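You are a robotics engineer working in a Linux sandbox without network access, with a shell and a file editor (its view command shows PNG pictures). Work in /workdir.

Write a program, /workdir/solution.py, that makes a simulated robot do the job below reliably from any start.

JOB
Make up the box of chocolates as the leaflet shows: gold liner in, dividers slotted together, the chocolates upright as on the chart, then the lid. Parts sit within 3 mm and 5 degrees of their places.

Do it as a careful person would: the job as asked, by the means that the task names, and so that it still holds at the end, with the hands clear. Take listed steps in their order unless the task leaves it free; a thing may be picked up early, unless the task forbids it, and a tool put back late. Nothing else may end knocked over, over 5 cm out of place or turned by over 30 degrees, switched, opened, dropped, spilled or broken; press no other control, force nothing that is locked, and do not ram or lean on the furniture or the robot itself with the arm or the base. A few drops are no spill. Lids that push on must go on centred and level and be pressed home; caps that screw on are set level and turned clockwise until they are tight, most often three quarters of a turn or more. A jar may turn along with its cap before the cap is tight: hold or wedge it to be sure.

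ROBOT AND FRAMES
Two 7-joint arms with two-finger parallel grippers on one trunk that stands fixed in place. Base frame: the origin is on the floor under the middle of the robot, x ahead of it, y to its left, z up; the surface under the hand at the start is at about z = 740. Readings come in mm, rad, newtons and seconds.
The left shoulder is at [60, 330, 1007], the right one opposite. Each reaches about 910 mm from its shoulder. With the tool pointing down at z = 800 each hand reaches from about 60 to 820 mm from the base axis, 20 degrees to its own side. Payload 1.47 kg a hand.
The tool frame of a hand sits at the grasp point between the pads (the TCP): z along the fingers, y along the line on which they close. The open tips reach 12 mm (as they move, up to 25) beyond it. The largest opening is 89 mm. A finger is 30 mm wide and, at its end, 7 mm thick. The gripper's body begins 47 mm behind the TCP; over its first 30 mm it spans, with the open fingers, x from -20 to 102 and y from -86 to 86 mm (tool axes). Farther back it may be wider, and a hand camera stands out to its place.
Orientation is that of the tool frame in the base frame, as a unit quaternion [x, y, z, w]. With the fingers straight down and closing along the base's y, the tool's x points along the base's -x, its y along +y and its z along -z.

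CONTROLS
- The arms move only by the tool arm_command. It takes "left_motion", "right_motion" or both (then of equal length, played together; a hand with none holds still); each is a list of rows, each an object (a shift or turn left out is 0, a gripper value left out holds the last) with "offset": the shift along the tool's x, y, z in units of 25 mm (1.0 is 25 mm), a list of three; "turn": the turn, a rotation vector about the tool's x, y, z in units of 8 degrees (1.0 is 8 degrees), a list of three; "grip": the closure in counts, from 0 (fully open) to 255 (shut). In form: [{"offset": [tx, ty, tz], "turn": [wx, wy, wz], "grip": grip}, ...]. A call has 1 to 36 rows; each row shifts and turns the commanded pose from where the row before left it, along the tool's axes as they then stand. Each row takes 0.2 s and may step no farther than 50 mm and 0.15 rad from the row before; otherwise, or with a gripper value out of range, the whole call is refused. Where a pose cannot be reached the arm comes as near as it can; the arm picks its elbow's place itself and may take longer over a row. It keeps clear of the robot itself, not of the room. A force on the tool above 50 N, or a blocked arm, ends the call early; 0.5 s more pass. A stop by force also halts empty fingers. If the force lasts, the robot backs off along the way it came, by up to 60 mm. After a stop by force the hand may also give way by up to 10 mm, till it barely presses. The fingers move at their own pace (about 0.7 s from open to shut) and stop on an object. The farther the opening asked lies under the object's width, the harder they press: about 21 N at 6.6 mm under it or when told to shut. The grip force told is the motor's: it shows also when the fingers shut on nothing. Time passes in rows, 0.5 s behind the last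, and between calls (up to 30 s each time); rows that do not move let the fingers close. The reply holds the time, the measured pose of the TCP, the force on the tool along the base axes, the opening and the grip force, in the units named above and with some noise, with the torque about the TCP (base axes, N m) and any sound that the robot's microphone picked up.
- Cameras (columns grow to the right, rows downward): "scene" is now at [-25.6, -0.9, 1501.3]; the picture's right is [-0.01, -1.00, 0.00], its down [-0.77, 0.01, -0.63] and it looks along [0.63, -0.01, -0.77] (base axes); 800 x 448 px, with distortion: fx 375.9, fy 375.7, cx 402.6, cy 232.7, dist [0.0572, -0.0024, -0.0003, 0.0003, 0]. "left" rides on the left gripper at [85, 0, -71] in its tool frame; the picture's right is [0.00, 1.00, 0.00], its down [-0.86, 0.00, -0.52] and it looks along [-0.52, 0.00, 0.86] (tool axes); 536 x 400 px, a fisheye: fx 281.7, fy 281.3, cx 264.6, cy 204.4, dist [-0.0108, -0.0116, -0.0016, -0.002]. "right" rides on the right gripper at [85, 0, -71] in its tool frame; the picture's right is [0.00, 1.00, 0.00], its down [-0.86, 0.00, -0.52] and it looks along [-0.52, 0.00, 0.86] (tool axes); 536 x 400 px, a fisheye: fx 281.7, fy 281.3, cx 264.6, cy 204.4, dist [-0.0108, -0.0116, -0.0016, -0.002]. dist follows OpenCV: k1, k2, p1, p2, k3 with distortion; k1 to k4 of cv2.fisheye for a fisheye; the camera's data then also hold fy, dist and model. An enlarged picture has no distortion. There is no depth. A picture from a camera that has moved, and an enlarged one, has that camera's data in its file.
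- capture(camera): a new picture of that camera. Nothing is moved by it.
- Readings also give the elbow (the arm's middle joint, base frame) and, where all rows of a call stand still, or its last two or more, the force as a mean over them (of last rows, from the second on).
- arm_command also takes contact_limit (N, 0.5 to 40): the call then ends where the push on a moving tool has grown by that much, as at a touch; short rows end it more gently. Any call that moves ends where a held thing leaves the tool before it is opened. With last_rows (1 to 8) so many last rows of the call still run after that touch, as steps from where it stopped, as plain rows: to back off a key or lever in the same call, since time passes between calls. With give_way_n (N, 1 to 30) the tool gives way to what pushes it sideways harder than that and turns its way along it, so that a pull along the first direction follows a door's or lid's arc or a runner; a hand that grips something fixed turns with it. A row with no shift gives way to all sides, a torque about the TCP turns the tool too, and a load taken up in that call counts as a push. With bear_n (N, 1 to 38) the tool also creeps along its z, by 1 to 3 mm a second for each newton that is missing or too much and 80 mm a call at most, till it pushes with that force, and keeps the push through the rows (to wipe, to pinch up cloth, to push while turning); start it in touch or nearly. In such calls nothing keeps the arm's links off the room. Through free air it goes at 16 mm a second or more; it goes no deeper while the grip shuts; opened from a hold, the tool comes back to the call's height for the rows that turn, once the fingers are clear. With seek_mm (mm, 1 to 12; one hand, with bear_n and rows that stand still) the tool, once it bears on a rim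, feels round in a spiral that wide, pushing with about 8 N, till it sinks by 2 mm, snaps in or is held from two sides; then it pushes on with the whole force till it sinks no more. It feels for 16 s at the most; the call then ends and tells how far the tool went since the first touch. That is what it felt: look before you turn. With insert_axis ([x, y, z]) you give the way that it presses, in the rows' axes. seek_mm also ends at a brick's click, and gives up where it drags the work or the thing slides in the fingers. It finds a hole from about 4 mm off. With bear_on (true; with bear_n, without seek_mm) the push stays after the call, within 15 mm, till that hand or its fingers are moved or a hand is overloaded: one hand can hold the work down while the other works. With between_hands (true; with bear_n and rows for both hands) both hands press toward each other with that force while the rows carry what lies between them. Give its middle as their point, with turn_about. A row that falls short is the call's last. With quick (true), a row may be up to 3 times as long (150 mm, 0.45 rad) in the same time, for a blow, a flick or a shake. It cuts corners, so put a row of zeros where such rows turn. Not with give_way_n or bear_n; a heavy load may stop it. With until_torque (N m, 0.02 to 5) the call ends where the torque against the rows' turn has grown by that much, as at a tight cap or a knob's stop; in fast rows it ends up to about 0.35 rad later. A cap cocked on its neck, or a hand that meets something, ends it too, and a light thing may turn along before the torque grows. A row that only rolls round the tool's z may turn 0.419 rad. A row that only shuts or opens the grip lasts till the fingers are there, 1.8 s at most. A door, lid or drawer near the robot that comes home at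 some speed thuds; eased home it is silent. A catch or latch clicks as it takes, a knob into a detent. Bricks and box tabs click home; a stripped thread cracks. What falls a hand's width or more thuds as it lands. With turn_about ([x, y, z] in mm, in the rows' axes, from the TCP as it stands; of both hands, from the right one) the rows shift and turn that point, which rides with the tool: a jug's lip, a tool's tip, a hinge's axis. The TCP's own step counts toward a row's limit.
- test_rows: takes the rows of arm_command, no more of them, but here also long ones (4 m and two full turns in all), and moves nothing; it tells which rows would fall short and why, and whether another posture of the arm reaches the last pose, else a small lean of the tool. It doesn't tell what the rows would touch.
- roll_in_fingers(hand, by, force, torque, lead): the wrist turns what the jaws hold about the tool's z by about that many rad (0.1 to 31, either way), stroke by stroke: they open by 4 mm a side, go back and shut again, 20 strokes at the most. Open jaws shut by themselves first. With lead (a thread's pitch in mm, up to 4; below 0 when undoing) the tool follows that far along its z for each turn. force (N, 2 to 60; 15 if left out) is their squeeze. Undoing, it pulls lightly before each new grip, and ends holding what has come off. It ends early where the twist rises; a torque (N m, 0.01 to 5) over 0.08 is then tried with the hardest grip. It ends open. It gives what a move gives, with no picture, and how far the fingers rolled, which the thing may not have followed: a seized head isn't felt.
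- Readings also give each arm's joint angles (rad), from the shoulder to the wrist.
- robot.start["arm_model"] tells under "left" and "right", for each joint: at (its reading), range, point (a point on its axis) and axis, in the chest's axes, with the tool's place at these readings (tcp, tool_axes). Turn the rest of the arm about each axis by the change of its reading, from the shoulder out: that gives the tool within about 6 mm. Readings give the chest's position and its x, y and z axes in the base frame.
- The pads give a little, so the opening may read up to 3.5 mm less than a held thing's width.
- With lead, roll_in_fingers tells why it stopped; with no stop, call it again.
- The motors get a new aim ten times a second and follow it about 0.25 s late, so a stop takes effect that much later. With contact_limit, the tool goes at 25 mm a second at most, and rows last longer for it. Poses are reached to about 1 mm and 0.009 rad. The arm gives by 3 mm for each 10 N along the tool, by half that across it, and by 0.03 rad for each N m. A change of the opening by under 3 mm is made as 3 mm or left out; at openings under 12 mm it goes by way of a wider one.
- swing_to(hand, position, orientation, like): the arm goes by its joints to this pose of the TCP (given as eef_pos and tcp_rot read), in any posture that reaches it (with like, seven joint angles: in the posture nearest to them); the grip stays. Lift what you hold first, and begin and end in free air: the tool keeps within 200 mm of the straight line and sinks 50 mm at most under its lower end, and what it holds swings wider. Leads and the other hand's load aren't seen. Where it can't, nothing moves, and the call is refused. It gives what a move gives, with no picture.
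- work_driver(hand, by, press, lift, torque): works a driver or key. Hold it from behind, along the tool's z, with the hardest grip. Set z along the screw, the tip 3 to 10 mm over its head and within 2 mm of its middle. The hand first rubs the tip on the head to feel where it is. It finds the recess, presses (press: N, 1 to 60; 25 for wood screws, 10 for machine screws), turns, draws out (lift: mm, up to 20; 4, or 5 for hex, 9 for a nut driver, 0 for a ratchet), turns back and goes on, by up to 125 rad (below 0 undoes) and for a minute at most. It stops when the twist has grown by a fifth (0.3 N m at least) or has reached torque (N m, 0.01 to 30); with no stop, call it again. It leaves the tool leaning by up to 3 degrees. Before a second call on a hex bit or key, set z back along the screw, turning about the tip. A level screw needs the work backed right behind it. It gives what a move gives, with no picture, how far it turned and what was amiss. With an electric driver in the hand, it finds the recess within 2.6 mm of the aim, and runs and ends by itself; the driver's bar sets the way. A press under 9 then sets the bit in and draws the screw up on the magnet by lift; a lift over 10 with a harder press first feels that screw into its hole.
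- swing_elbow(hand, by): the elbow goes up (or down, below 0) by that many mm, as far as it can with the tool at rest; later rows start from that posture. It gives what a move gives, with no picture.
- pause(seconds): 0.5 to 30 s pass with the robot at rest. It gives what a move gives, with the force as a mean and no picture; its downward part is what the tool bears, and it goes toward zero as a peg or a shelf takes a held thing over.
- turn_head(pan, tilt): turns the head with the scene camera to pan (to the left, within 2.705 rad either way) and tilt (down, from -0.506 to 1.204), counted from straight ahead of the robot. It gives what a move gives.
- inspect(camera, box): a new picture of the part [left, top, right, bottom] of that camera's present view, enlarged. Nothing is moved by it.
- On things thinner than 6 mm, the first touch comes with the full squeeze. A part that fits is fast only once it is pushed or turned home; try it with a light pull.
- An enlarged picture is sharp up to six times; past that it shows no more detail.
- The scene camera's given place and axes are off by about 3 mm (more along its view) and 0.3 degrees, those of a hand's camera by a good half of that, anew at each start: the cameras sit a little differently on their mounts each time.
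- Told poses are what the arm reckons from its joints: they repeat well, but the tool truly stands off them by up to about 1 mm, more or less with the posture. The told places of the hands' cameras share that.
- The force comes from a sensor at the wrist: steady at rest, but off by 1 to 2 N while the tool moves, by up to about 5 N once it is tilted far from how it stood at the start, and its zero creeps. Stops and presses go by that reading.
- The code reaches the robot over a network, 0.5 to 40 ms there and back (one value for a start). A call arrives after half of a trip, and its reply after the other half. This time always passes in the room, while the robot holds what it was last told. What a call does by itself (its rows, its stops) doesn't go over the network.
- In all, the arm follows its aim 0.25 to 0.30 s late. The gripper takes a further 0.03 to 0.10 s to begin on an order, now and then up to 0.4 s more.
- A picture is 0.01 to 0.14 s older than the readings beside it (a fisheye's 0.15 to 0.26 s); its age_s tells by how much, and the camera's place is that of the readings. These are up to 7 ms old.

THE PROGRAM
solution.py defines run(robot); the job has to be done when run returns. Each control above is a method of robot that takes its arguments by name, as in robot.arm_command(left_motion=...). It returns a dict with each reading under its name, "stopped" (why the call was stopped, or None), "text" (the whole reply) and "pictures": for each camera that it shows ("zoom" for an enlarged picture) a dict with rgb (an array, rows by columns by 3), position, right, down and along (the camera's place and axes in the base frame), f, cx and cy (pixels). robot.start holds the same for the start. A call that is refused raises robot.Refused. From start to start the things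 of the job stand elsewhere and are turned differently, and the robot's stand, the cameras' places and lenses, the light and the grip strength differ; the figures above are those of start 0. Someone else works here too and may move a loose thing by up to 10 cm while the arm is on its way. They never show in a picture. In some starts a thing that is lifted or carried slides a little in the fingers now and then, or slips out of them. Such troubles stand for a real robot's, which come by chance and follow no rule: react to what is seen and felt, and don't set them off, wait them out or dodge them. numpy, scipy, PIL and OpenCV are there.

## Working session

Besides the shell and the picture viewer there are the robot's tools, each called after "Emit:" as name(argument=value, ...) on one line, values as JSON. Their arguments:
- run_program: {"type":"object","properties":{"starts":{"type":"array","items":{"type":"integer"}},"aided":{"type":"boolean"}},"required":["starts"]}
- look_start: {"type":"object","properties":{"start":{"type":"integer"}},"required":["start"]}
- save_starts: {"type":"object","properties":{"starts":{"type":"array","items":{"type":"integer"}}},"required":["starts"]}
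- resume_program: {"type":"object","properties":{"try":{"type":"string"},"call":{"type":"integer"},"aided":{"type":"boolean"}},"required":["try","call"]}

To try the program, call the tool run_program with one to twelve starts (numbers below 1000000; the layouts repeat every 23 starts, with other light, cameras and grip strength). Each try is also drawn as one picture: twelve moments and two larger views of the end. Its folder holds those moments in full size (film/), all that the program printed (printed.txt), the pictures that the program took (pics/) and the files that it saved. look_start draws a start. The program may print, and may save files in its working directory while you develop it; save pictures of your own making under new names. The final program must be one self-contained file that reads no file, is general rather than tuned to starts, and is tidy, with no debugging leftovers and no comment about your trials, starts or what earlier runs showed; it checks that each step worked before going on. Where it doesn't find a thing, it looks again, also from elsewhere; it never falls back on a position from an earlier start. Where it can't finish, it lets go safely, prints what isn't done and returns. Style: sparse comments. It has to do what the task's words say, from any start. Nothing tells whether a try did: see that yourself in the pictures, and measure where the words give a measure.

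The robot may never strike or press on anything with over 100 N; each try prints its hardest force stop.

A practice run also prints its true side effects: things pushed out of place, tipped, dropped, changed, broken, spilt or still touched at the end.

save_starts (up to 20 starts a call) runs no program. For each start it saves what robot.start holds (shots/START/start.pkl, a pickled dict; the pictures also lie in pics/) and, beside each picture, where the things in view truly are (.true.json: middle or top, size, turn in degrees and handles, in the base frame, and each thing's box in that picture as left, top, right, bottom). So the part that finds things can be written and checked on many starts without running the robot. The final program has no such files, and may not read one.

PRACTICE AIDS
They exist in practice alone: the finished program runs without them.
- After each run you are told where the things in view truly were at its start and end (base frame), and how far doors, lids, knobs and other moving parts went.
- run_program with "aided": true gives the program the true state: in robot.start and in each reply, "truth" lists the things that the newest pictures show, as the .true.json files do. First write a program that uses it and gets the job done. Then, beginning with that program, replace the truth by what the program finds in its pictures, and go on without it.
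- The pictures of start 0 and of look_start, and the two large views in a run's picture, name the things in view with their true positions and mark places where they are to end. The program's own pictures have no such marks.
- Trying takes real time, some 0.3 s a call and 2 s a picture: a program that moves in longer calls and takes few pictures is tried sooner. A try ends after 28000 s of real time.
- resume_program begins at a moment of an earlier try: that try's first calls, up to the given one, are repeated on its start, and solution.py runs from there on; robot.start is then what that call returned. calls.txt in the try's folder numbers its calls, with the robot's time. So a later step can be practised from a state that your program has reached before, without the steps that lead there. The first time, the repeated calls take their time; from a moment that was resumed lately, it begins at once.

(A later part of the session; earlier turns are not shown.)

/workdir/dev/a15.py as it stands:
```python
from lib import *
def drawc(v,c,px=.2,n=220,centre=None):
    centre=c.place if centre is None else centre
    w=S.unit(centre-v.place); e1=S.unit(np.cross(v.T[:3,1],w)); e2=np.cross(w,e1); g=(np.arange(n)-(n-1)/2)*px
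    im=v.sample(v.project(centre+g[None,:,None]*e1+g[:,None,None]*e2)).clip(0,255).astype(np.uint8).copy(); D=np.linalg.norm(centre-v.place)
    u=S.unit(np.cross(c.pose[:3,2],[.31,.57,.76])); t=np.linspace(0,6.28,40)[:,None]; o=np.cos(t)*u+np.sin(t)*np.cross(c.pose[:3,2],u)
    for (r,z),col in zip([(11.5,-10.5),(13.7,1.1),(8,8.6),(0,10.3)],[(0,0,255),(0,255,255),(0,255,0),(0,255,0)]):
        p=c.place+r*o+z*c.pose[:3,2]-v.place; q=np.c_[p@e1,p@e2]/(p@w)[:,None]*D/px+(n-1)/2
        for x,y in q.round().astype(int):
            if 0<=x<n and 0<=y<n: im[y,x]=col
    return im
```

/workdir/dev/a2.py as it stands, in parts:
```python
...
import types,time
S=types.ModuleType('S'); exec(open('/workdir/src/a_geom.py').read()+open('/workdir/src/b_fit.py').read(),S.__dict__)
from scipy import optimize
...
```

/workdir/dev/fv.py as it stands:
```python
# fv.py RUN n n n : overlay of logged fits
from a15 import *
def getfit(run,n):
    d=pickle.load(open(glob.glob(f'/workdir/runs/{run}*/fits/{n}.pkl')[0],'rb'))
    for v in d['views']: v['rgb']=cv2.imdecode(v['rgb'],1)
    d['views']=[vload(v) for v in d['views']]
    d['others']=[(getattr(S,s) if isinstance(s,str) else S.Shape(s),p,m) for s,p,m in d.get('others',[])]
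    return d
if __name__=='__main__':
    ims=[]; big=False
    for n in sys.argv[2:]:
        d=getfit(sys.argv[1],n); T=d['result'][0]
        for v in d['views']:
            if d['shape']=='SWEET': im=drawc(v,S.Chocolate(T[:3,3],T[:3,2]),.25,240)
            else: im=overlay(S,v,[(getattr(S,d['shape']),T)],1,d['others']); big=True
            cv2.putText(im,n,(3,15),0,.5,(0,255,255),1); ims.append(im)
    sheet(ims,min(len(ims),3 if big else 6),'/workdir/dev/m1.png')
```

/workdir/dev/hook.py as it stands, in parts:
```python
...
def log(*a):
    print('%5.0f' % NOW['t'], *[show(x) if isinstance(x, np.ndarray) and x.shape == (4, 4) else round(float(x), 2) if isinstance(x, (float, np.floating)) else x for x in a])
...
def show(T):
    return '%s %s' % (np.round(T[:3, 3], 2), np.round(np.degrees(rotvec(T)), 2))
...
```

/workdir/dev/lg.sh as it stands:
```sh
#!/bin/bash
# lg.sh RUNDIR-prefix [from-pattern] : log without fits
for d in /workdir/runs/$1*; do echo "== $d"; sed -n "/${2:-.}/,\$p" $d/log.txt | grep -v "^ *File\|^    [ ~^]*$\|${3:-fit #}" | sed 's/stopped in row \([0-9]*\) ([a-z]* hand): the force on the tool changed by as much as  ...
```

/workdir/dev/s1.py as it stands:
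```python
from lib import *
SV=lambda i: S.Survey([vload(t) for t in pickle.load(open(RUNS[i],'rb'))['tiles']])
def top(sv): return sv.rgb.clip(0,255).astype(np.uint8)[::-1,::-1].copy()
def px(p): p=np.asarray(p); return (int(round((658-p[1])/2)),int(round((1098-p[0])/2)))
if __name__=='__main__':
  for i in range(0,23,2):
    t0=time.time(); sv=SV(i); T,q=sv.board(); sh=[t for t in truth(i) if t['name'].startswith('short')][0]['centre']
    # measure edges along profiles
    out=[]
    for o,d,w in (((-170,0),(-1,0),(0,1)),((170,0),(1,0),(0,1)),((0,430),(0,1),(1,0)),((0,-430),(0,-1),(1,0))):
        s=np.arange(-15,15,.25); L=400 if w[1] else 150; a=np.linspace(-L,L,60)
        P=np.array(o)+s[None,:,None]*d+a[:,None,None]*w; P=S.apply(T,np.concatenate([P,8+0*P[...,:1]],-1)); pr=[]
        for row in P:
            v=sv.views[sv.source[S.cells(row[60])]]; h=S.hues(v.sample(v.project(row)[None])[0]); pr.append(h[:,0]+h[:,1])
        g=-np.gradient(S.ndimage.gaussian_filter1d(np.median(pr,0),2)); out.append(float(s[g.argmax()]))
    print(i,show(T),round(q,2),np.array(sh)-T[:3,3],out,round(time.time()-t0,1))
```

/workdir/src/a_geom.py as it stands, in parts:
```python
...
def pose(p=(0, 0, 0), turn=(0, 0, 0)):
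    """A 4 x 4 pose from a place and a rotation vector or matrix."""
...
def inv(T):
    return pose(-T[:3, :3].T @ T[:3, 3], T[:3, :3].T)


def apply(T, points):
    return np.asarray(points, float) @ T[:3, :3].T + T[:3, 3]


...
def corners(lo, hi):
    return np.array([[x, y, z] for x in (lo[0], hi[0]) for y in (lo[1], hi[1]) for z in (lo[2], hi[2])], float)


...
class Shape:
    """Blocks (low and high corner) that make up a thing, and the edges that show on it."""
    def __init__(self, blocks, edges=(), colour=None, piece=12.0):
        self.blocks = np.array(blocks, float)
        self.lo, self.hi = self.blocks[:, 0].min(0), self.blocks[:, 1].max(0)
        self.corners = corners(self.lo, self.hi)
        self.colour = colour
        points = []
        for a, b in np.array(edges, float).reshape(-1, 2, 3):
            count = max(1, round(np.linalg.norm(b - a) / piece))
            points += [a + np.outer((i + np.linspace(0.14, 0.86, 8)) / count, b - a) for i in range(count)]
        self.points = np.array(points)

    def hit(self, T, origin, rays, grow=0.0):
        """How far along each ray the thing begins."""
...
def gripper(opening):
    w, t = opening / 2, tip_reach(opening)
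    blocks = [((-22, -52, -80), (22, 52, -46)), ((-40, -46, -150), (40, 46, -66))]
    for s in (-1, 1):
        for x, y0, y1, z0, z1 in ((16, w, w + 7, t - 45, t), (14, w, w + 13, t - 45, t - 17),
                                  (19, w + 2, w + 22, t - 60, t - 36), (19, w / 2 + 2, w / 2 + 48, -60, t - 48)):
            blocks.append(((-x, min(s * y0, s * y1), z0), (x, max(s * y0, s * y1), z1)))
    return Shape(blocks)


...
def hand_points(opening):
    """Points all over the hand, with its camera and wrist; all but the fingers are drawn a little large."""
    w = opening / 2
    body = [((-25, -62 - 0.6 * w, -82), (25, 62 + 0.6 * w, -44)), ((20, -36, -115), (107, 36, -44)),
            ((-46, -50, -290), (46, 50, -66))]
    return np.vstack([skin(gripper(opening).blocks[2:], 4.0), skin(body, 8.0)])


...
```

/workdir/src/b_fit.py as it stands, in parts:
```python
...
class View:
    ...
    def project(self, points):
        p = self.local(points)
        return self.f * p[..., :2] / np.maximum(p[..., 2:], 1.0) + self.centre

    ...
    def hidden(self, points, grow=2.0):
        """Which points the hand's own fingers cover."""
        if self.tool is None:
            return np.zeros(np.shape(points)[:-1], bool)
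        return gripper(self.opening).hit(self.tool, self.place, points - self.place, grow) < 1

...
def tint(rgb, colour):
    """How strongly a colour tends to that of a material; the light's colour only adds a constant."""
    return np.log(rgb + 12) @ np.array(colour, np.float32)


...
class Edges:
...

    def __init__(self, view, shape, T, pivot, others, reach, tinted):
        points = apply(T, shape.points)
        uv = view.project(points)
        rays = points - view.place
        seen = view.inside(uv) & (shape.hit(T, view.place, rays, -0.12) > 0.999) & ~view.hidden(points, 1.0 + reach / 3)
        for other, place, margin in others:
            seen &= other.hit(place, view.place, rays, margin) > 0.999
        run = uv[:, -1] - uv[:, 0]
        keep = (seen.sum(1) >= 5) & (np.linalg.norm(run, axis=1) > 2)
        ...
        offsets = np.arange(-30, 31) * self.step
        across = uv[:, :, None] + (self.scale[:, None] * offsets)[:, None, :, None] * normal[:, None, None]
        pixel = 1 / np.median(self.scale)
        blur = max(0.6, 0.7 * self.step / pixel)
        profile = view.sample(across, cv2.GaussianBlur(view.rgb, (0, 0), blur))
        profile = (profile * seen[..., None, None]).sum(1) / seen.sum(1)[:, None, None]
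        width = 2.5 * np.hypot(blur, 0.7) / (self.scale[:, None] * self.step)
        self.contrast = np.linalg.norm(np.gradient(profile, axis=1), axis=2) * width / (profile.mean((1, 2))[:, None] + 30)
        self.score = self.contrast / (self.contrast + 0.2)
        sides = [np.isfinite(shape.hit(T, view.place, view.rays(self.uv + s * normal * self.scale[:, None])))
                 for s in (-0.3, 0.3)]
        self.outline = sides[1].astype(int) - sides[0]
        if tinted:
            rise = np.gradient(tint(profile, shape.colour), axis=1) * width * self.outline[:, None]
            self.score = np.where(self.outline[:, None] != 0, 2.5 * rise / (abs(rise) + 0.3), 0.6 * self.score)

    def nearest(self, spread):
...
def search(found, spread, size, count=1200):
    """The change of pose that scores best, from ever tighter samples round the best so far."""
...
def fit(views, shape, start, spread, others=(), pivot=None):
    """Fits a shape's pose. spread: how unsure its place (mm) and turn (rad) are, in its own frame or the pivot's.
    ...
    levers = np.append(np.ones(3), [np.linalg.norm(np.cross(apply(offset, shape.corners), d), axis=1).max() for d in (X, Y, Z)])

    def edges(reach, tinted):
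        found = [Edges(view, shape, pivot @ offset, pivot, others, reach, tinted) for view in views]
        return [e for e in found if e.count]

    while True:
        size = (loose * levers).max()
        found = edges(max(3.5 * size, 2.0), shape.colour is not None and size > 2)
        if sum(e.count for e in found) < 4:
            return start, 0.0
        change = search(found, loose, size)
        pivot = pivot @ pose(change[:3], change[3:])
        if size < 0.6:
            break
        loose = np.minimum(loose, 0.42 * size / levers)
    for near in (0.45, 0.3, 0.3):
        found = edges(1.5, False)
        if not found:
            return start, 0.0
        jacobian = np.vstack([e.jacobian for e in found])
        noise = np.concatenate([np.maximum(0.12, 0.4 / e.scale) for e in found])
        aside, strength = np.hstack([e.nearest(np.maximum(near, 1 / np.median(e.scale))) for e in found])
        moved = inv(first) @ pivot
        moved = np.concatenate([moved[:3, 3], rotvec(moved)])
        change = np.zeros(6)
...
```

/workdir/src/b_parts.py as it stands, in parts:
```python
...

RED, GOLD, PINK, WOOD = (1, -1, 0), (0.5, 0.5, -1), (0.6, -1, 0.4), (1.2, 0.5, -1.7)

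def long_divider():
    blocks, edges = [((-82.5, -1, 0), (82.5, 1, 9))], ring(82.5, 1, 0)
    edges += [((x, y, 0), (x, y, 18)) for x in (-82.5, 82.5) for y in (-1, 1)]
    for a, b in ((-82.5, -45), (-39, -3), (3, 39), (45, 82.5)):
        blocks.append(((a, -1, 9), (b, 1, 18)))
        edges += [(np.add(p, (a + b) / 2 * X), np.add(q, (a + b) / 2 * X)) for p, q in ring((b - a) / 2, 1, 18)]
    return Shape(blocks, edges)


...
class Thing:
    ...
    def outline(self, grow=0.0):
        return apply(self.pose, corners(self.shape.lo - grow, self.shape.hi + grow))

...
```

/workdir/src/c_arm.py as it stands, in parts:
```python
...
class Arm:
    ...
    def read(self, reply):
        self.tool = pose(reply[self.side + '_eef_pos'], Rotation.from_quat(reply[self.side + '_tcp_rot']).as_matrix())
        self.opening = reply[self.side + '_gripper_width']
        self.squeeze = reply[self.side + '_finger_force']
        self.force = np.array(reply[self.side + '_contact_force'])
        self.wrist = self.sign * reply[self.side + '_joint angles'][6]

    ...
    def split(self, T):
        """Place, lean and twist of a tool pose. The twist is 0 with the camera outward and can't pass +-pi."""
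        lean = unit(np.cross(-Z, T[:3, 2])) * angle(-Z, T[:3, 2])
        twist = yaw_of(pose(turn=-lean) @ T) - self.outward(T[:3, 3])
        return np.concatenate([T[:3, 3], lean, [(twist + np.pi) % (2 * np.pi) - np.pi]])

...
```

```bash
cd /workdir; dev/lg.sh 024_start101 fit_liner zzz | tail -42;  dev/lg.sh 024_start102 fit_divider zzz
```

```text
  165    stop right touch 19 [474.4  -0.  783.2] F [0.2 0.  0.3] w 2.0
  165   lowered [-0.52  0.13  1.41] [ 0.2   0.01 -0.04]
  167 fit_divider long divider [ 750.63 -283.54  752.97]
  171    fit #26 locate LONG [-4.29 -0.84  0.05] [-0.09 -0.03 -0.28] q 1.0
  173    fit #27 locate LONG [ 0.54 -0.16 -0.22] [ 0.1  -0.01 -0.12] q 1.0
  173    fit #28 locate LONG [-0.1   0.07  0.03] [0.16 0.02 0.07] q 0.99
  181   picked right w 2.0 N 24.5 split [-0.   -0.    0.    1.49] stretch 615 turn None
  185    fit #29 see_base LINER [-0.14 -0.45  0.21] [-0.05 -0.01 -0.05] q 0.95
  185    fit #30 see_load LONG [ 0.28  0.08 -0.06] [0.01 0.02 0.01] q 0.9
  187    fit #31 see_base LINER [ 0.08  0.46 -0.09] [0.03 0.08 0.02] q 0.99
  187    fit #32 see_load LONG [-0.03  0.04 -0.04] [ 0.02 -0.02  0.03] q 1.0
  206    trim True 20s [0.   0.11 0.02] [ 3.25 -0.93  1.2 ]
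  211    stop right touch 19 [432.4  -0.  781.6] F [ 0.5 -0.6  0.4] w 2.0
  211   lowered [-0.3   0.03  1.28] [-0.05 -0.19 -0.07]
  213 fit_divider short divider [ 630.63 -283.54  752.97]
  216    fit #33 locate SHORT [-1.83 -1.33 -0.  ] [ 0.11  0.   -0.6 ] q 0.93
  218    fit #34 locate SHORT [0.21 0.03 0.03] [ 0.08  0.01 -0.04] q 0.94
  218    fit #35 locate SHORT [-0.01  0.06  0.  ] [ 0.32  0.02 -0.02] q 0.93
  228   picked right w 2.0 N 24.0 split [ 0.   -0.01  0.    1.47] stretch 494 turn None
  232    fit #36 see_base LINER [-0.28  0.46 -0.33] [ 0.03 -0.   -0.01] q 0.95
  232    fit #37 see_load SHORT [3.08 0.14 0.03] [ 0.01 -0.    0.08] q 1.0
  234    fit #38 see_base LINER [ 0.22 -0.04  0.3 ] [-0.02 -0.05 -0.08] q 0.86
  234    fit #39 see_load SHORT [ 0.06  0.03 -0.07] [0.02 0.03 0.02] q 1.0
  240    stop right touch 19 [449.8   0.  782. ] F [ 0.  -0.2  0.4] w 2.0
  240   lowered [-0.27 -0.34  1.11] [-0.06  0.35  0.25]
  242 fit_divider short divider [ 660.63 -283.54  752.97]
  246    fit #40 locate SHORT [-4.55 -1.69  0.11] [-0.78 -0.   -0.68] q 1.0
  248    fit #41 locate SHORT [0.4  0.13 0.04] [0.11 0.01 0.01] q 1.0
  248    fit #42 locate SHORT [ 0.04 -0.1  -0.37] [-0.2   0.04  0.01] q 0.98
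  257    stop right stopped in row 3 (right hand): the held thing left the tool; the commanded pose is now the measured one [ 659.3 -279.9  808.2] F [ 0.6 -0.4 -0.3] w 0.
Traceback (most recent call last):
<run_path>.Trouble: the short divider slipped in the fingers
  257 end, real 183 s
== /workdir/runs/024_start102
  100 fit_divider long divider [ 617.75 -228.17  752.97]
  110    fit #15 locate LONG [1.88 2.2  0.56] [-0.08 -0.    0.03] q 0.97
  112    fit #16 locate LONG [0.04 0.22 0.26] [-0.12 -0.    0.16] q 1.0
  112    fit #17 locate LONG [-0.03 -0.14 -0.1 ] [-0.17 -0.01 -0.08] q 0.97
  120   picked right w 1.9 N 24.3 split [-0.    0.01  0.    1.4 ] stretch 495 turn None
  123    fit #18 see_base LINER [-1.25  0.09  1.69] [-0.02 -0.06  0.2 ] q 0.98
  123    fit #19 see_load LONG [ 0.21 -0.15 -0.09] [ 0.01  0.01 -0.11] q 1.0
  124    fit #20 see_base LINER [-0.03  0.04 -0.01] [-0.01 -0.04 -0.  ] q 0.98
  124    fit #21 see_load LONG [ 0.1  -0.06 -0.18] [ 0.03  0.03 -0.02] q 1.0
  130    trim True 6s [-0.03 -0.23 -0.4 ] [ 3.9  -1.01 -1.04]
  132    stop right touch 6 [587.1  -2.1 808.4] F [0.  0.3 0.2] w 1.9
  132   lowered [ 0.92  0.28 18.3 ] [-0.06 -0.55 -0.02]
  134    fit #22 see_base LINER [ 0.32  0.04 -0.09] [-0.04 -0.05  0.07] q 0.98
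  134    fit #23 see_load LONG [-0.05  0.03 -0.01] [0.01 0.   0.01] q 1.0
  136    fit #24 see_base LINER [-0.2  -0.24 -0.05] [-0.04 -0.01  0.04] q 0.95
  136    fit #25 see_load LONG [-0.03 -0.    0.02] [ 0.03 -0.    0.01] q 1.0
  143    trim True 7s [-0.04  0.35  0.79] [ 0.7  -1.83  1.24]
  147    stop right touch 19 [587.1  -1.6 790.8] F [ 0.1 -0.2  0.2] w 1.9
  147   lowered [0.33 0.11 0.81] [-0.1  -0.04 -0.07]
  150 fit_divider long divider [ 647.75 -228.17  752.97]
  152    fit #26 locate LONG [1.66 2.   0.24] [ 0.28 -0.02  0.34] q 0.97
  154    fit #27 locate LONG [0.04 0.75 0.36] [ 0.63 -0.02 -0.08] q 1.0
  154    fit #28 locate LONG [-0.02 -0.4  -0.08] [-0.67  0.01  0.01] q 0.94
  162   picked right w 1.9 N 24.3 split [-0.   -0.    0.    1.41] stretch 522 turn None
  166    fit #29 see_base LINER [ 1.61 -0.24  0.08] [-0.06 -0.06 -0.11] q 0.95
  166    fit #30 see_load LONG [ 0.29 -0.07 -0.1 ] [ 0.01  0.01 -0.06] q 0.95
  167    fit #31 see_base LINER [ 0.19  0.22 -0.21] [0.05 0.07 0.23] q 0.96
  167    fit #32 see_load LONG [ 0.19 -0.18 -0.29] [ 0.03  0.05 -0.09] q 1.0
  172    stop right touch 4 [544.8   0.2 807.4] F [ 0.  -0.6  0.3] w 1.9
  172   lowered [ 0.09 -0.16 19.09] [ 0.   -0.03 -0.06]
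  174    fit #33 see_base LINER [ 0.42 -0.48  0.5 ] [-0.05 -0.07 -0.21] q 0.89
  174    fit #34 see_load LONG [ 0.22  0.01 -0.14] [0.01 0.02 0.01] q 0.95
  176    fit #35 see_base LINER [-0.21  0.44 -0.29] [0.1  0.07 0.1 ] q 0.92
  176    fit #36 see_load LONG [-0.26  0.02  0.04] [ 0.02 -0.   -0.  ] q 1.0
  180    stop right touch 4 [545.3   1.4 807.2] F [ 0.1 -0.3  0.2] w 1.9
  180   lowered [-0.96  0.47 18.76] [0.26 0.22 0.05]
  183    fit #37 see_base LINER [-0.08 -0.17 -0.01] [-0.05 -0.07 -0.04] q 0.94
  183    fit #38 see_load LONG [ 0.08 -0.01 -0.1 ] [ 0.02  0.02 -0.02] q 1.0
  184    fit #39 see_base LINER [ 0.18  0.35 -0.05] [0.07 0.07 0.08] q 0.87
  184    fit #40 see_load LONG [-0.12  0.03  0.11] [ 0.01 -0.02  0.02] q 1.0
  190    trim True 6s [ 0.1  -0.21  0.09] [ 0.36  0.04 -0.21]
  192    stop right touch 4 [544.8   0.9 807.3] F [ 0.4 -0.4  0. ] w 1.9
  192   lowered [-0.24  0.05 18.91] [ 0.08  0.06 -0.07]
  194    fit #41 see_base LINER [ 0.2  -0.36  0.23] [-0.05 -0.08 -0.11] q 0.89
  194    fit #42 see_load LONG [-0.07 -0.01 -0.03] [ 0.01  0.01 -0.02] q 0.95
  196    fit #43 see_base LINER [-0.07  0.03 -0.28] [0.05 0.01 0.19] q 0.88
  196    fit #44 see_load LONG [ 0.04 -0.    0.01] [ 0.03  0.   -0.01] q 0.97
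  204    trim True 8s [ 0.12  0.25 -0.28] [-1.49  2.03  0.52]
  206    stop right touch 5 [545.1   0.5 807.2] F [ 0.  -0.1  0.2] w 1.9
  206   lowered [ 0.21  0.04 18.88] [ 0.12  0.08 -0.11]
  208    fit #45 see_base LINER [-0.16  0.25  0.09] [-0.04 -0.04 -0.19] q 0.89
  208    fit #46 see_load LONG [-0.04  0.04 -0.04] [0.02 0.01 0.02] q 1.0
  210    fit #47 see_base LINER [ 0.1  -0.23 -0.02] [0.03 0.05 0.07] q 0.87
  210    fit #48 see_load LONG [0.12 0.   0.01] [ 0.02 -0.    0.  ] q 1.0
  212    stop right touch 5 [545.2   0.9 807.1] F [ 0.2 -0.1  0.5] w 1.9
  212   lowered [-0.37  0.3  18.75] [0.23 0.27 0.07]
Traceback (most recent call last):
<run_path>.Trouble: the long divider doesn't go home
  213 end, real 161 s
```

```bash
cd /workdir/dev; cat > draw.py <<'E'
import numpy as np, cv2
from PIL import Image
def overlay(S, view, items, k=2, others=()):
    im=cv2.resize(view.rgb,None,fx=k,fy=k,interpolation=cv2.INTER_CUBIC).clip(0,255).astype(np.uint8).copy()
    for shape,T in items:
        if not len(shape.points):
            for b in shape.blocks:
                c=view.project(S.apply(T,S.corners(*b)))*k+(k-1)/2
                for i in range(8):
                    for m in (1,2,4):
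                        if not i&m: cv2.line(im,tuple(c[i].astype(int)),tuple(c[i|m].astype(int)),(0,255,0),1)
            continue
        P=S.apply(T,shape.points); ok=(shape.hit(T,view.place,P-view.place,-.12)>.999)&~view.hidden(P,1)
        for o,p,m in others: ok&=o.hit(p,view.place,P-view.place,m)>.999
        U=view.project(P)*k+(k-1)/2
        for u,o in zip(U,ok):
            if o.sum()>=5 and abs(u).max()<1e4:
                u=u[o]; a,b=u[0],u[0]+(u[-1]-u[0])*.6
                cv2.line(im,tuple((a*16).astype(int)),tuple((b*16).astype(int)),(0,90,255),1,cv2.LINE_AA,4)
    return im
def sheet(ims,cols,f,scale=1):
    h=max(i.shape[0] for i in ims);w=max(i.shape[1] for i in ims)
    W=np.zeros((h*((len(ims)+cols-1)//cols),w*cols,3),np.uint8)
    for k,i in enumerate(ims): W[(k//cols)*h:(k//cols)*h+i.shape[0],(k%cols)*w:(k%cols)*w+i.shape[1]]=i
    if scale!=1: W=cv2.resize(W,None,fx=scale,fy=scale,interpolation=cv2.INTER_AREA)
    Image.fromarray(W).save(f)
E
cat > f2.py <<'E'
from fv import *
ims=[]
for a in sys.argv[1:]:
    run,n=a.split(':'); d=getfit(run,n); T=d['result'][0]
    ims+=[overlay(S,v,[(getattr(S,d['shape']),T)],1.5,d['others']) for v in d['views']]
sheet(ims,2,'/workdir/dev/m1.png')
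E
python3 f2.py 024_start102:29 024_start103:108
```

```text
(no output)
```

View /workdir/dev/m1.png

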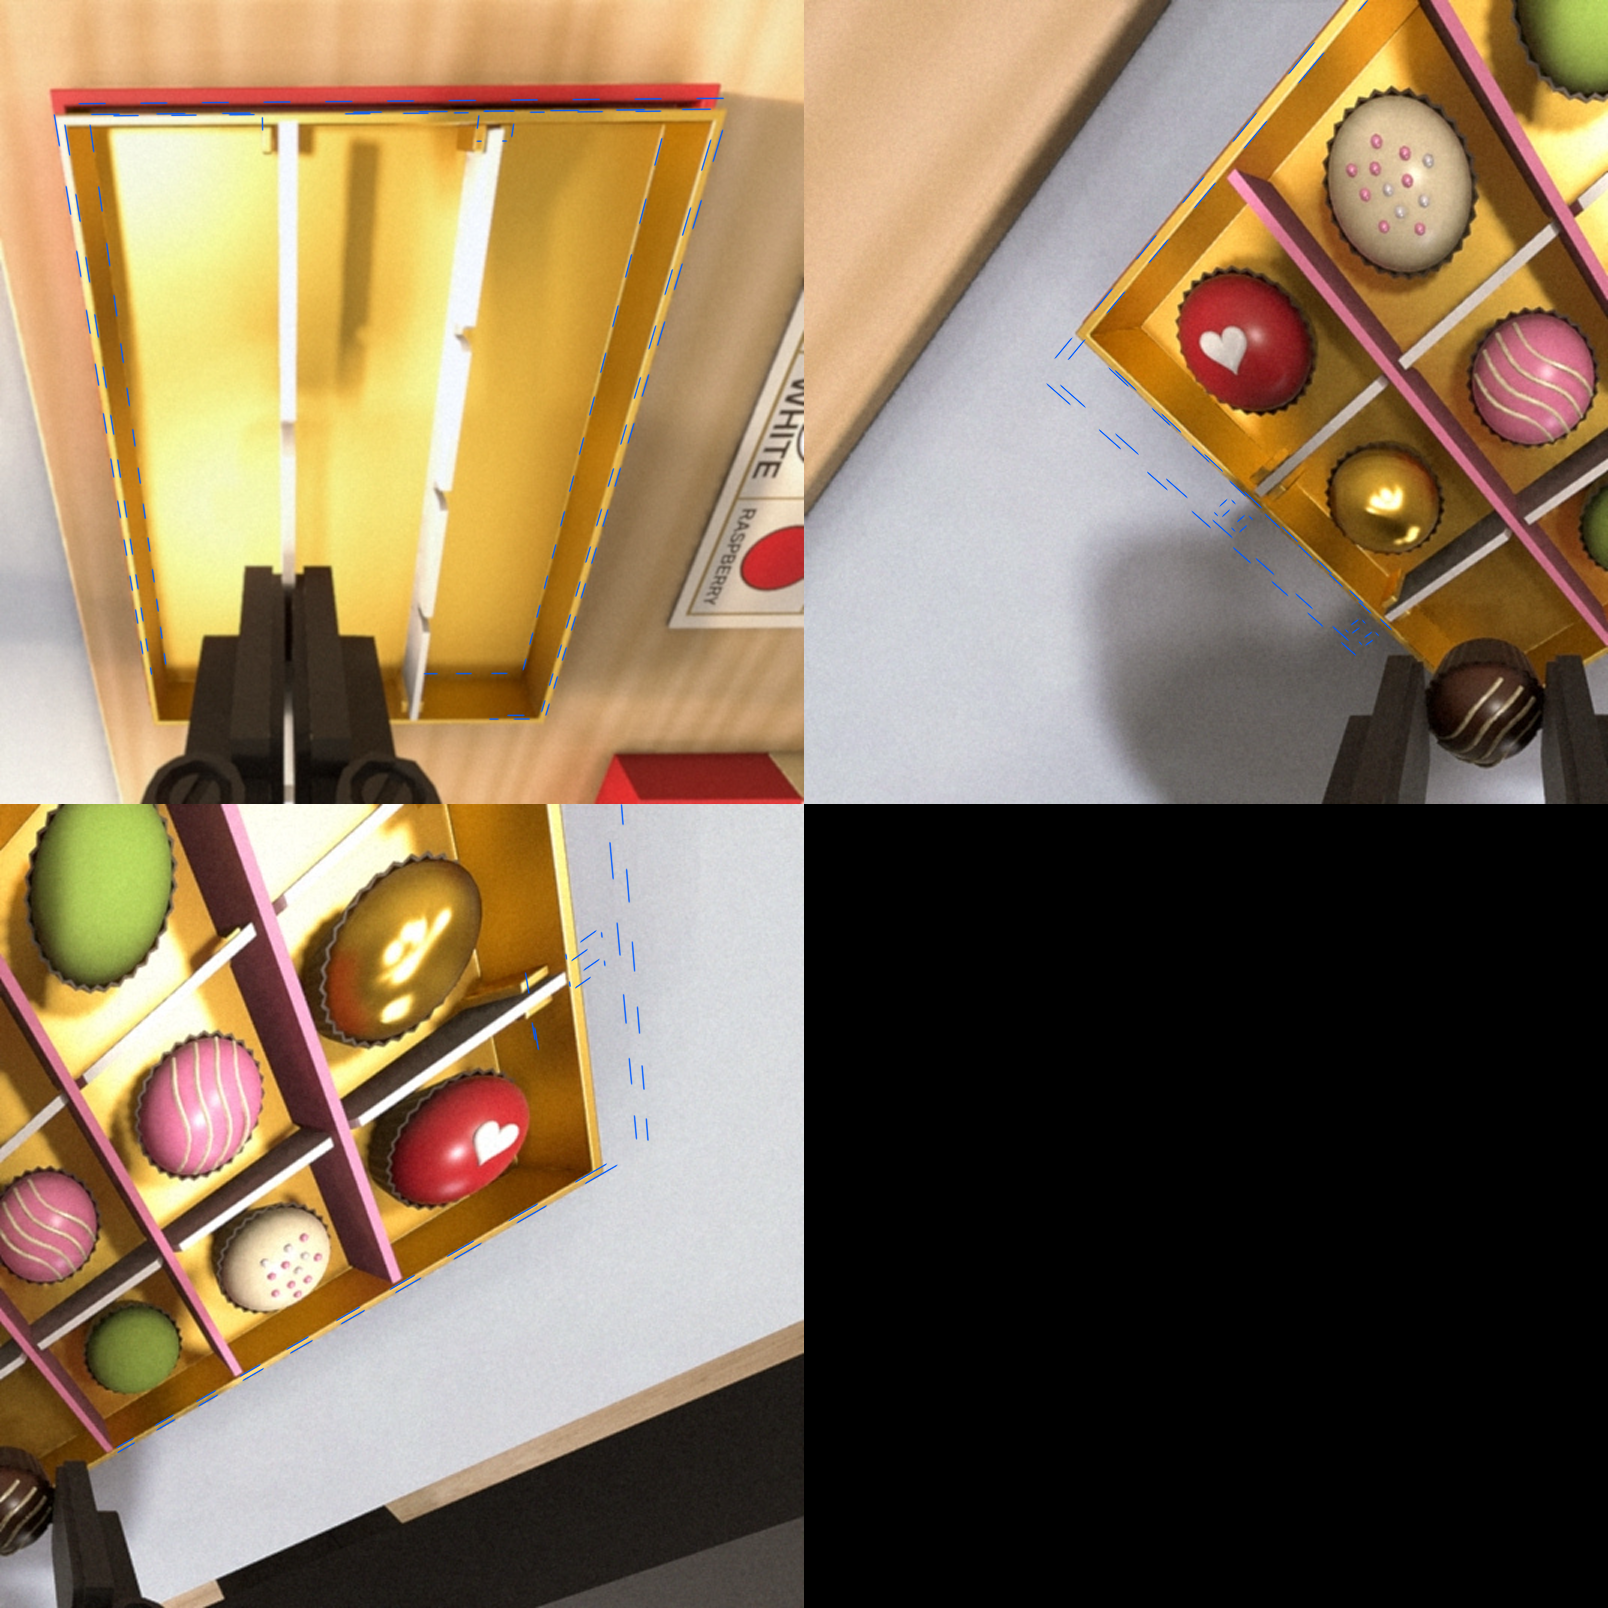

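```bash
cd /workdir; grep see_base runs/024_start103/log.txt | cut -c1-120; tail -5 runs/024_start103/calls.txt; cd dev; python3 - <<'E'
from fv import *
d=getfit('024_start103',108); print(show(d['T']),[show(v.tool) for v in d['views']])
for f in sorted(glob.glob('/workdir/runs/024_start103/pics/*.json'))[-2:]: print(f,open(f).read())
print([v.place for v in d['views']])
E
```

```text
   67    fit #6 see_base BOX [ 0.99  0.16 -1.27] [0.07 0.06 0.18] q 1.0
  129    fit #18 see_base LINER [-0.82  0.51  1.27] [ 0.07 -0.01 -0.13] q 0.98
  130    fit #20 see_base LINER [ 0.32 -0.04  0.35] [ 0.01 -0.02  0.1 ] q 1.0
  161    fit #25 see_base LINER [-0.22 -0.65 -0.4 ] [-0.07 -0.01 -0.09] q 0.99
  163    fit #27 see_base LINER [0.   0.38 0.1 ] [-0.02  0.03 -0.01] q 0.98
  186    fit #32 see_base LINER [ 0.09  0.34 -0.07] [ 0.   -0.01  0.08] q 0.98
  188    fit #34 see_base LINER [0.47 0.07 0.26] [ 0.05 -0.06  0.01] q 0.9
  214    fit #39 see_base LINER [-0.17 -0.23 -0.22] [ 0.02 -0.08 -0.08] q 0.96
  215    fit #41 see_base LINER [-0.14  0.1   0.33] [-0.01 -0.03 -0.  ] q 0.94
  240    fit #46 see_base LINER [-0.   -0.09 -0.43] [-0.06  0.08  0.03] q 0.93
  241    fit #48 see_base LINER [-0.26  0.17  0.2 ] [-0.05  0.07  0.04] q 0.94
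  266    fit #52 see_base LINER [0.24 0.02 0.15] [ 0.06 -0.01 -0.04] q 0.99
  292    fit #57 see_base LINER [ 0.3  -0.46 -0.78] [0.03 0.01 0.1 ] q 0.96
  314    fit #62 see_base LINER [0.27 0.06 0.06] [ 0.02 -0.02 -0.04] q 0.95
  335    fit #67 see_base LINER [-0.33 -0.21  0.3 ] [-0.09 -0.03  0.17] q 0.89
  357    fit #72 see_base LINER [ 0.05  0.27 -0.05] [ 0.04 -0.   -0.06] q 0.91
  387    fit #77 see_base LINER [-0.07 -0.25 -0.24] [-0.03  0.03  0.05] q 0.95
  429    fit #84 see_base LINER [ 0.51  0.12 -0.01] [ 0.02  0.   -0.05] q 0.98
  470    fit #91 see_base LINER [-0.19 -0.06  0.18] [-0.01 -0.04  0.01] q 1.0
  497    fit #96 see_base LINER [ 0.17  0.23 -0.42] [ 0.07  0.2  -0.01] q 0.99
  523    fit #101 see_base LINER [1.55 0.04 0.3 ] [ 0.04 -0.06  0.14] q 0.85
  566    fit #108 see_base LINER [ 0.35 -0.03 -0.99] [ 0.01 -0.03  0.11] q 0.52
    self.see_base(arm.look(self.liner.outline(6)), 1.0)
  File "solution.py", line 1224, in see_base
409 561.8 s arm_command
410 563.0 s arm_command
411 565.6 s arm_command
412 565.6 s inspect
413 565.7 s inspect
[433.81  -3.58 743.19] [ 0.06  0.2  90.46] ['[391.8  61.6 812.3] [-170.36   57.75   -0.18]', '[391.8  61.6 812.3] [-170.36   57.75   -0.18]']
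/workdir/runs/024_start103/pics/457_zoom.json {"position": [459.2, 10.1, 882.5], "right": [-0.6089, -0.7932, -0.0033], "down": [-0.6812, 0.5209, 0.5145], "along": [-0.4063, 0.3156, -0.8575], "f": 372.8, "cx": 458.1, "cy": 400.8, "age_s": 0.243}
/workdir/runs/024_start103/pics/458_zoom.json {"position": [459.2, 10.1, 882.5], "right": [-0.6089, -0.7932, -0.0034], "down": [-0.6812, 0.5209, 0.5145], "along": [-0.4063, 0.3156, -0.8575], "f": 315.3, "cx": 6.2, "cy": 407.4, "age_s": 0.239}
[array([457.81,   9.1 , 883.03]), array([457.81,   9.1 , 883.03])]
```

```bash
cd /workdir; sed -i 's/^    return pose(-T\[:3, :3\].T @ T\[:3, 3\], T\[:3, :3\].T)/    return np.linalg.inv(T)/' src/a_geom.py; grep -n -A2 "def inv" src/a_geom.py; python3 - <<'E'
from PIL import Image
im=Image.open('runs/024_start101/film.png'); print(im.size)
w,h=im.size
im.crop((0,int(h*.55),w,h)).save('dev/m1.png')
E
ls runs/024_start101/pics | tail -6
```

```text
34:def inv(T):
35-    return np.linalg.inv(T)
36-
(1280, 1000)
194_zoom.json
194_zoom.png
201_zoom.json
201_zoom.png
204_zoom.json
204_zoom.png
```

View /workdir/dev/m1.png

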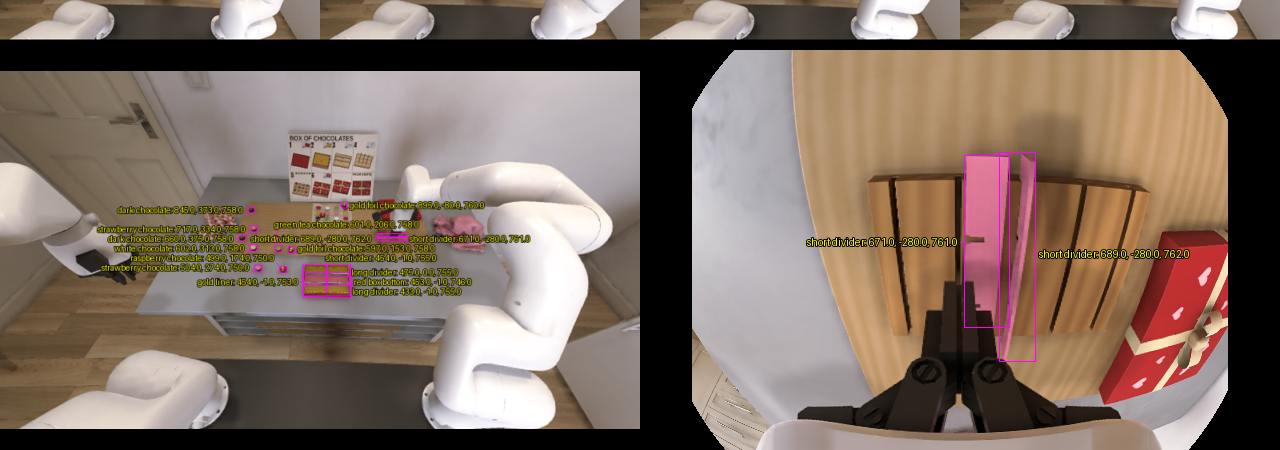

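```bash
cd /workdir; cat dev/s4.py; cat > dev/ed.py <<'E'
def sub(p, *pairs):
    p='/workdir/'+p
    s=open(p).read()
    for a,b in pairs:
        assert a in s, (p,a)
        s=s.replace(a,b)
    open(p,'w').write(s)
def between(p,a,b,new):
    p='/workdir/'+p
    s=open(p).read(); i=s.index(a); j=s.index(b,i) if b else len(s)
    open(p,'w').write(s[:i]+new+s[j:])
E
cd dev; python3 - <<'E'
from fv import *
d=getfit('024_start102',29); v=d['views'][0]
d2=getfit('024_start103',108); v2=d2['views'][0]
d3=getfit('022_start101',12); v3=d3['views'][0]
ims=[overlay(S,x,[(S.gripper(x.opening),x.tool)],1.2) for x in (v,v3)]
sheet(ims,2,'m1.png')
E
```

```text
from s1 import *
res=[]
for i in (map(int,sys.argv[1:]) if sys.argv[1:] else range(23)):
    t0=time.time(); sv=SV(i); tr=truth(i); B=sv.find_board()
    sh=min(t['centre'] for t in tr if t['name'].startswith('short')); true=S.pose([sh[0]+115,sh[1]+260,740])
    for v in sv.views: v.T=true@S.inv(B)@v.T
    sv=S.Survey(sv.views); sv.furnish(true)
    things=[S.Thing(s,sv.find(s)) for s in (S.BOX,S.LINER,S.LID)]+[S.Thing(S.RACK,sv.find_rack())]
    things+=[S.Thing(S.LONG if k>1 else S.SHORT,things[3].pose@S.pose(30*k*S.Y)) for k in range(-1,4)]
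    fs=sv.find_chocolates(things)
    ch=[t for t in tr if 'choc' in t['name']]; d=np.array([[np.linalg.norm((f.place-t['centre'])[:2]) for f in fs] for t in ch])
    e=lambda th,n: (th.middle-min(t['centre'] for t in tr if t['name'].startswith(n))).round()
    print(i,np.round(sv.dev[0],2),(sv.dev[1]-true[:3,3]).round()[:2],round(sv.dev[2],2),'box',e(things[0],'red'),'liner',e(things[1],'gold l'),'short',e(things[4],'short'),len(fs),'qmin %.1f'%fs[-1].quality,'d',np.sort(d.min(1))[-3:].round(),round(time.time()-t0,1),flush=True)
    H=np.maximum.reduce([sv.clutter(things+fs)]+[t.top() for t in things+fs])
    res.append(cv2.applyColorMap(np.uint8(np.clip((H-735)*4,0,255))[::-1,::-1],cv2.COLORMAP_TURBO)[...,::-1])
sheet(res,6,'m1.png',.45)
```

View /workdir/dev/m1.png

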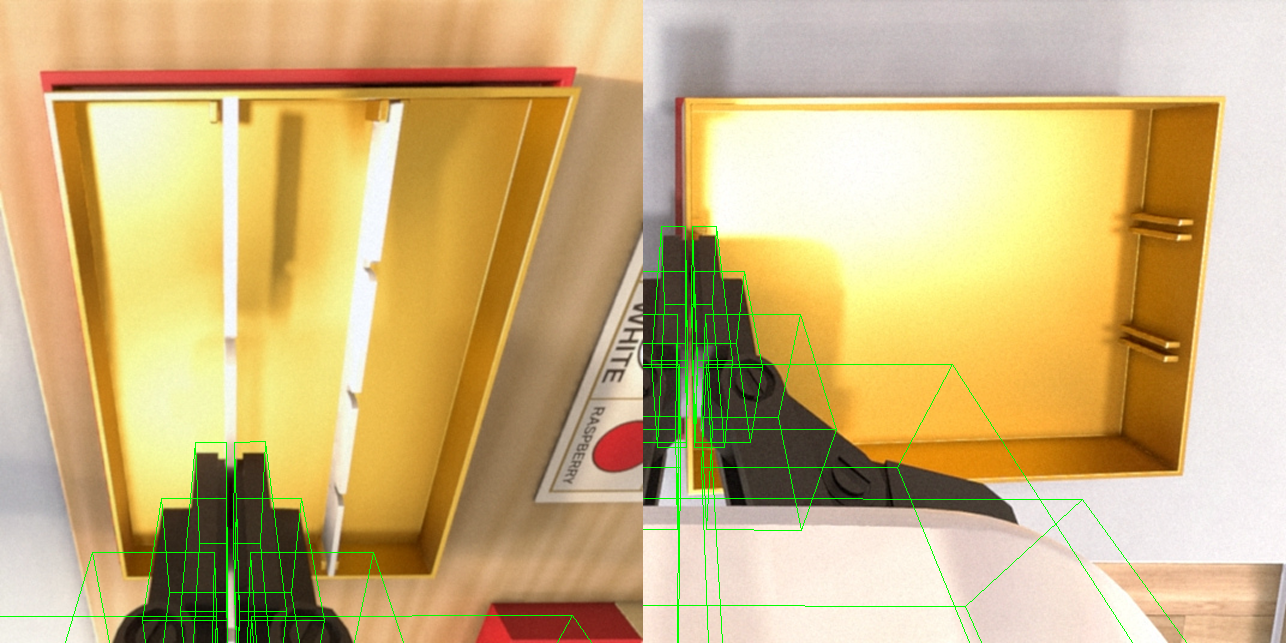

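```bash
cd /workdir/dev; python3 - <<'E'
from ed import *
sub('src/a_geom.py',
('''(19, w + 2, w + 22, t - 60, t - 36), (19, w / 2 + 2, w / 2 + 48, -60, t - 48)):''','''(18, w + 2, w + 20, t - 60, t - 42), (18, w / 2 + 2, w / 2 + 32, -60, t - 52)):'''),
('''blocks = [((-22, -52, -80), (22, 52, -46)), ((-40, -46, -150), (40, 46, -66))]''','''blocks = [((-22, -52 - w / 2, -80), (22, 52 + w / 2, -43)), ((-40, -46, -150), (40, 46, -66))]'''),
('''body = [((-25, -62 - 0.6 * w, -82), (25, 62 + 0.6 * w, -44))''','''body = [((-25, -62 - 0.6 * w, -82), (25, 62 + 0.6 * w, -40))'''),
('''        self.colour = colour
''','''        self.edges, self.colour = np.array(edges, float).reshape(-1, 2, 3), colour
'''),
('for a, b in np.array(edges, float).reshape(-1, 2, 3):','for a, b in self.edges:'))
sub('src/b_fit.py',
('''        if tinted:
            rise = np.gradient(tint(profile, shape.colour), axis=1) * width * self.outline[:, None]
            self.score = np.where(self.outline[:, None] != 0, 2.5 * rise / (abs(rise) + 0.3), 0.6 * self.score)
''','''        rise = np.gradient(tint(profile, shape.colour), axis=1) * width * outline[:, None]
        self.score = self.contrast / (self.contrast + 0.2) + (1 + 2 * (reach > 7)) * rise / (abs(rise) + 0.3)
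'''),
('''        self.score = self.contrast / (self.contrast + 0.2)
        sides''','''        sides'''),
('self.outline = sides','outline = sides'),
(', reach, tinted):',', reach):'),('def edges(reach, tinted):','def edges(reach):'),('others, reach, tinted)','others, reach)'),
(', shape.colour is not None and size > 2)',')'),('edges(1.5, False)','edges(1.5)'))
sub('src/b_parts.py',
('RED, GOLD, PINK, WOOD = (1, -1, 0), (0.5, 0.5, -1), (0.6, -1, 0.4), (1.2, 0.5, -1.7)','RED, GOLD, PINK, WHITE, WOOD = (1, -1, 0), (-1, 1.25, -0.25), (0.6, -1, 0.4), (-0.5, 0, 0.5), (1.2, 0.5, -1.7)'),
('''    return Shape(blocks, edges)''','''    return Shape(blocks, edges, WHITE)'''))
E
cat > reg.py <<'E'
# reg.py who-filter run-globs : refit logged fits from perturbed starts, report spread of results
from fv import *
import re
def ortho(T):
    u,_,v=np.linalg.svd(T[:3,:3]); return S.pose(T[:3,3],u@v)
def cases(runs,who):
    for r in runs:
        for f in sorted(glob.glob(f'/workdir/runs/{r}*/log.txt')):
            for l in open(f):
                m=re.search(r'fit #(\d+) (\w+) (\w+)',l)
                if m and re.fullmatch(who,m[2]+' '+m[3]): yield f.split('/')[-2],int(m[1])
if __name__=='__main__':
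    rng=np.random.default_rng(0); bad=tot=0
    for run,n in cases(sys.argv[2:],sys.argv[1]):
        d=getfit(run,n); sh=getattr(S,d['shape']); sp=np.array(d['spread'],float); T0=ortho(d['result'][0]); P=d.get('pivot')
        others=[(s,ortho(p),m) for s,p,m in d['others']]
        if sp[0]<1: continue
        res=[]
        for k in range(6):
            c=rng.normal(size=6)*sp*.8; F=T0 if P is None else P
            T=F@S.pose(c[:3],c[3:])@S.inv(F)@T0
            res.append(S.fit(d['views'],sh,T,sp,others,P))
        C=np.array([S.apply(T,sh.corners)[:,:2] for T,q in res]); med=np.median(C,0); e=np.linalg.norm(C-med,axis=2).mean(1)
        bad+=(e>.7).sum(); tot+=len(e)
        off=np.linalg.norm(med-S.apply(T0,sh.corners)[:,:2],axis=1).mean()
        if (e>.7).any() or off>.7: print(run,n,d['shape'],'err',e.round(1),'q',np.round([q for T,q in res],2),'vs logged %.1f'%off,flush=True)
    print('bad',bad,'of',tot)
E
python3 reg.py 'see_base .*' 022 024; python3 reg.py 'locate [A-Z]*' 024
```

```text
024_start102 29 LINER err [0.  0.  0.  0.  0.1 0. ] q [0.95 0.95 0.98 0.96 0.98 0.96] vs logged 1.7
024_start102 33 LINER err [0.  0.1 0.  0.  0.1 0. ] q [0.95 0.92 0.97 0.95 0.95 0.94] vs logged 1.8
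024_start102 37 LINER err [0.1 1.8 0.1 0.1 0.1 0.1] q [0.99 0.95 0.97 0.96 0.95 0.99] vs logged 1.8
024_start102 41 LINER err [0.  0.1 0.1 0.  0.  0.1] q [0.94 0.95 0.94 0.94 0.95 0.96] vs logged 1.8
024_start102 45 LINER err [0. 0. 0. 0. 0. 0.] q [0.95 0.95 0.94 0.95 0.97 0.93] vs logged 1.9
024_start103 101 LINER err [0.  0.  0.1 0.  0.  0. ] q [0.94 0.93 0.95 0.93 0.95 0.94] vs logged 2.1
024_start103 108 LINER err [0.  0.  0.  0.1 0.1 0.1] q [0.98 0.98 0.97 0.98 0.98 0.97] vs logged 2.1
bad 1 of 294
024_start101 33 SHORT err [0.1 0.1 0.  0.2 0.  0. ] q [1. 1. 1. 1. 1. 1.] vs logged 3.0
024_start101 34 SHORT err [0.3 0.4 0.5 2.3 0.4 2.3] q [0.94 0.94 0.94 1.   0.93 0.97] vs logged 0.4
024_start101 35 SHORT err [0.1 1.6 1.2 2.6 0.1 0.2] q [0.93 0.95 0.89 0.98 0.93 0.93] vs logged 0.0
024_start102 26 LONG err [5.8 0.1 0.1 0.4 0.1 0.2] q [0.8  0.94 0.97 0.95 0.97 1.  ] vs logged 0.2
024_start103 16 LONG err [0.1 0.2 0.1 0.8 0.1 0. ] q [0.98 1.   1.   0.95 0.98 0.98] vs logged 0.3
024_start103 36 SHORT err [0.1 5.8 0.2 0.1 0.1 2. ] q [1.   0.83 1.   1.   0.97 0.96] vs logged 0.1
024_start103 43 SHORT err [1.7 0.1 0.1 0.1 0.3 0.1] q [0.96 1.   1.   1.   0.96 1.  ] vs logged 0.1
bad 10 of 306
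```

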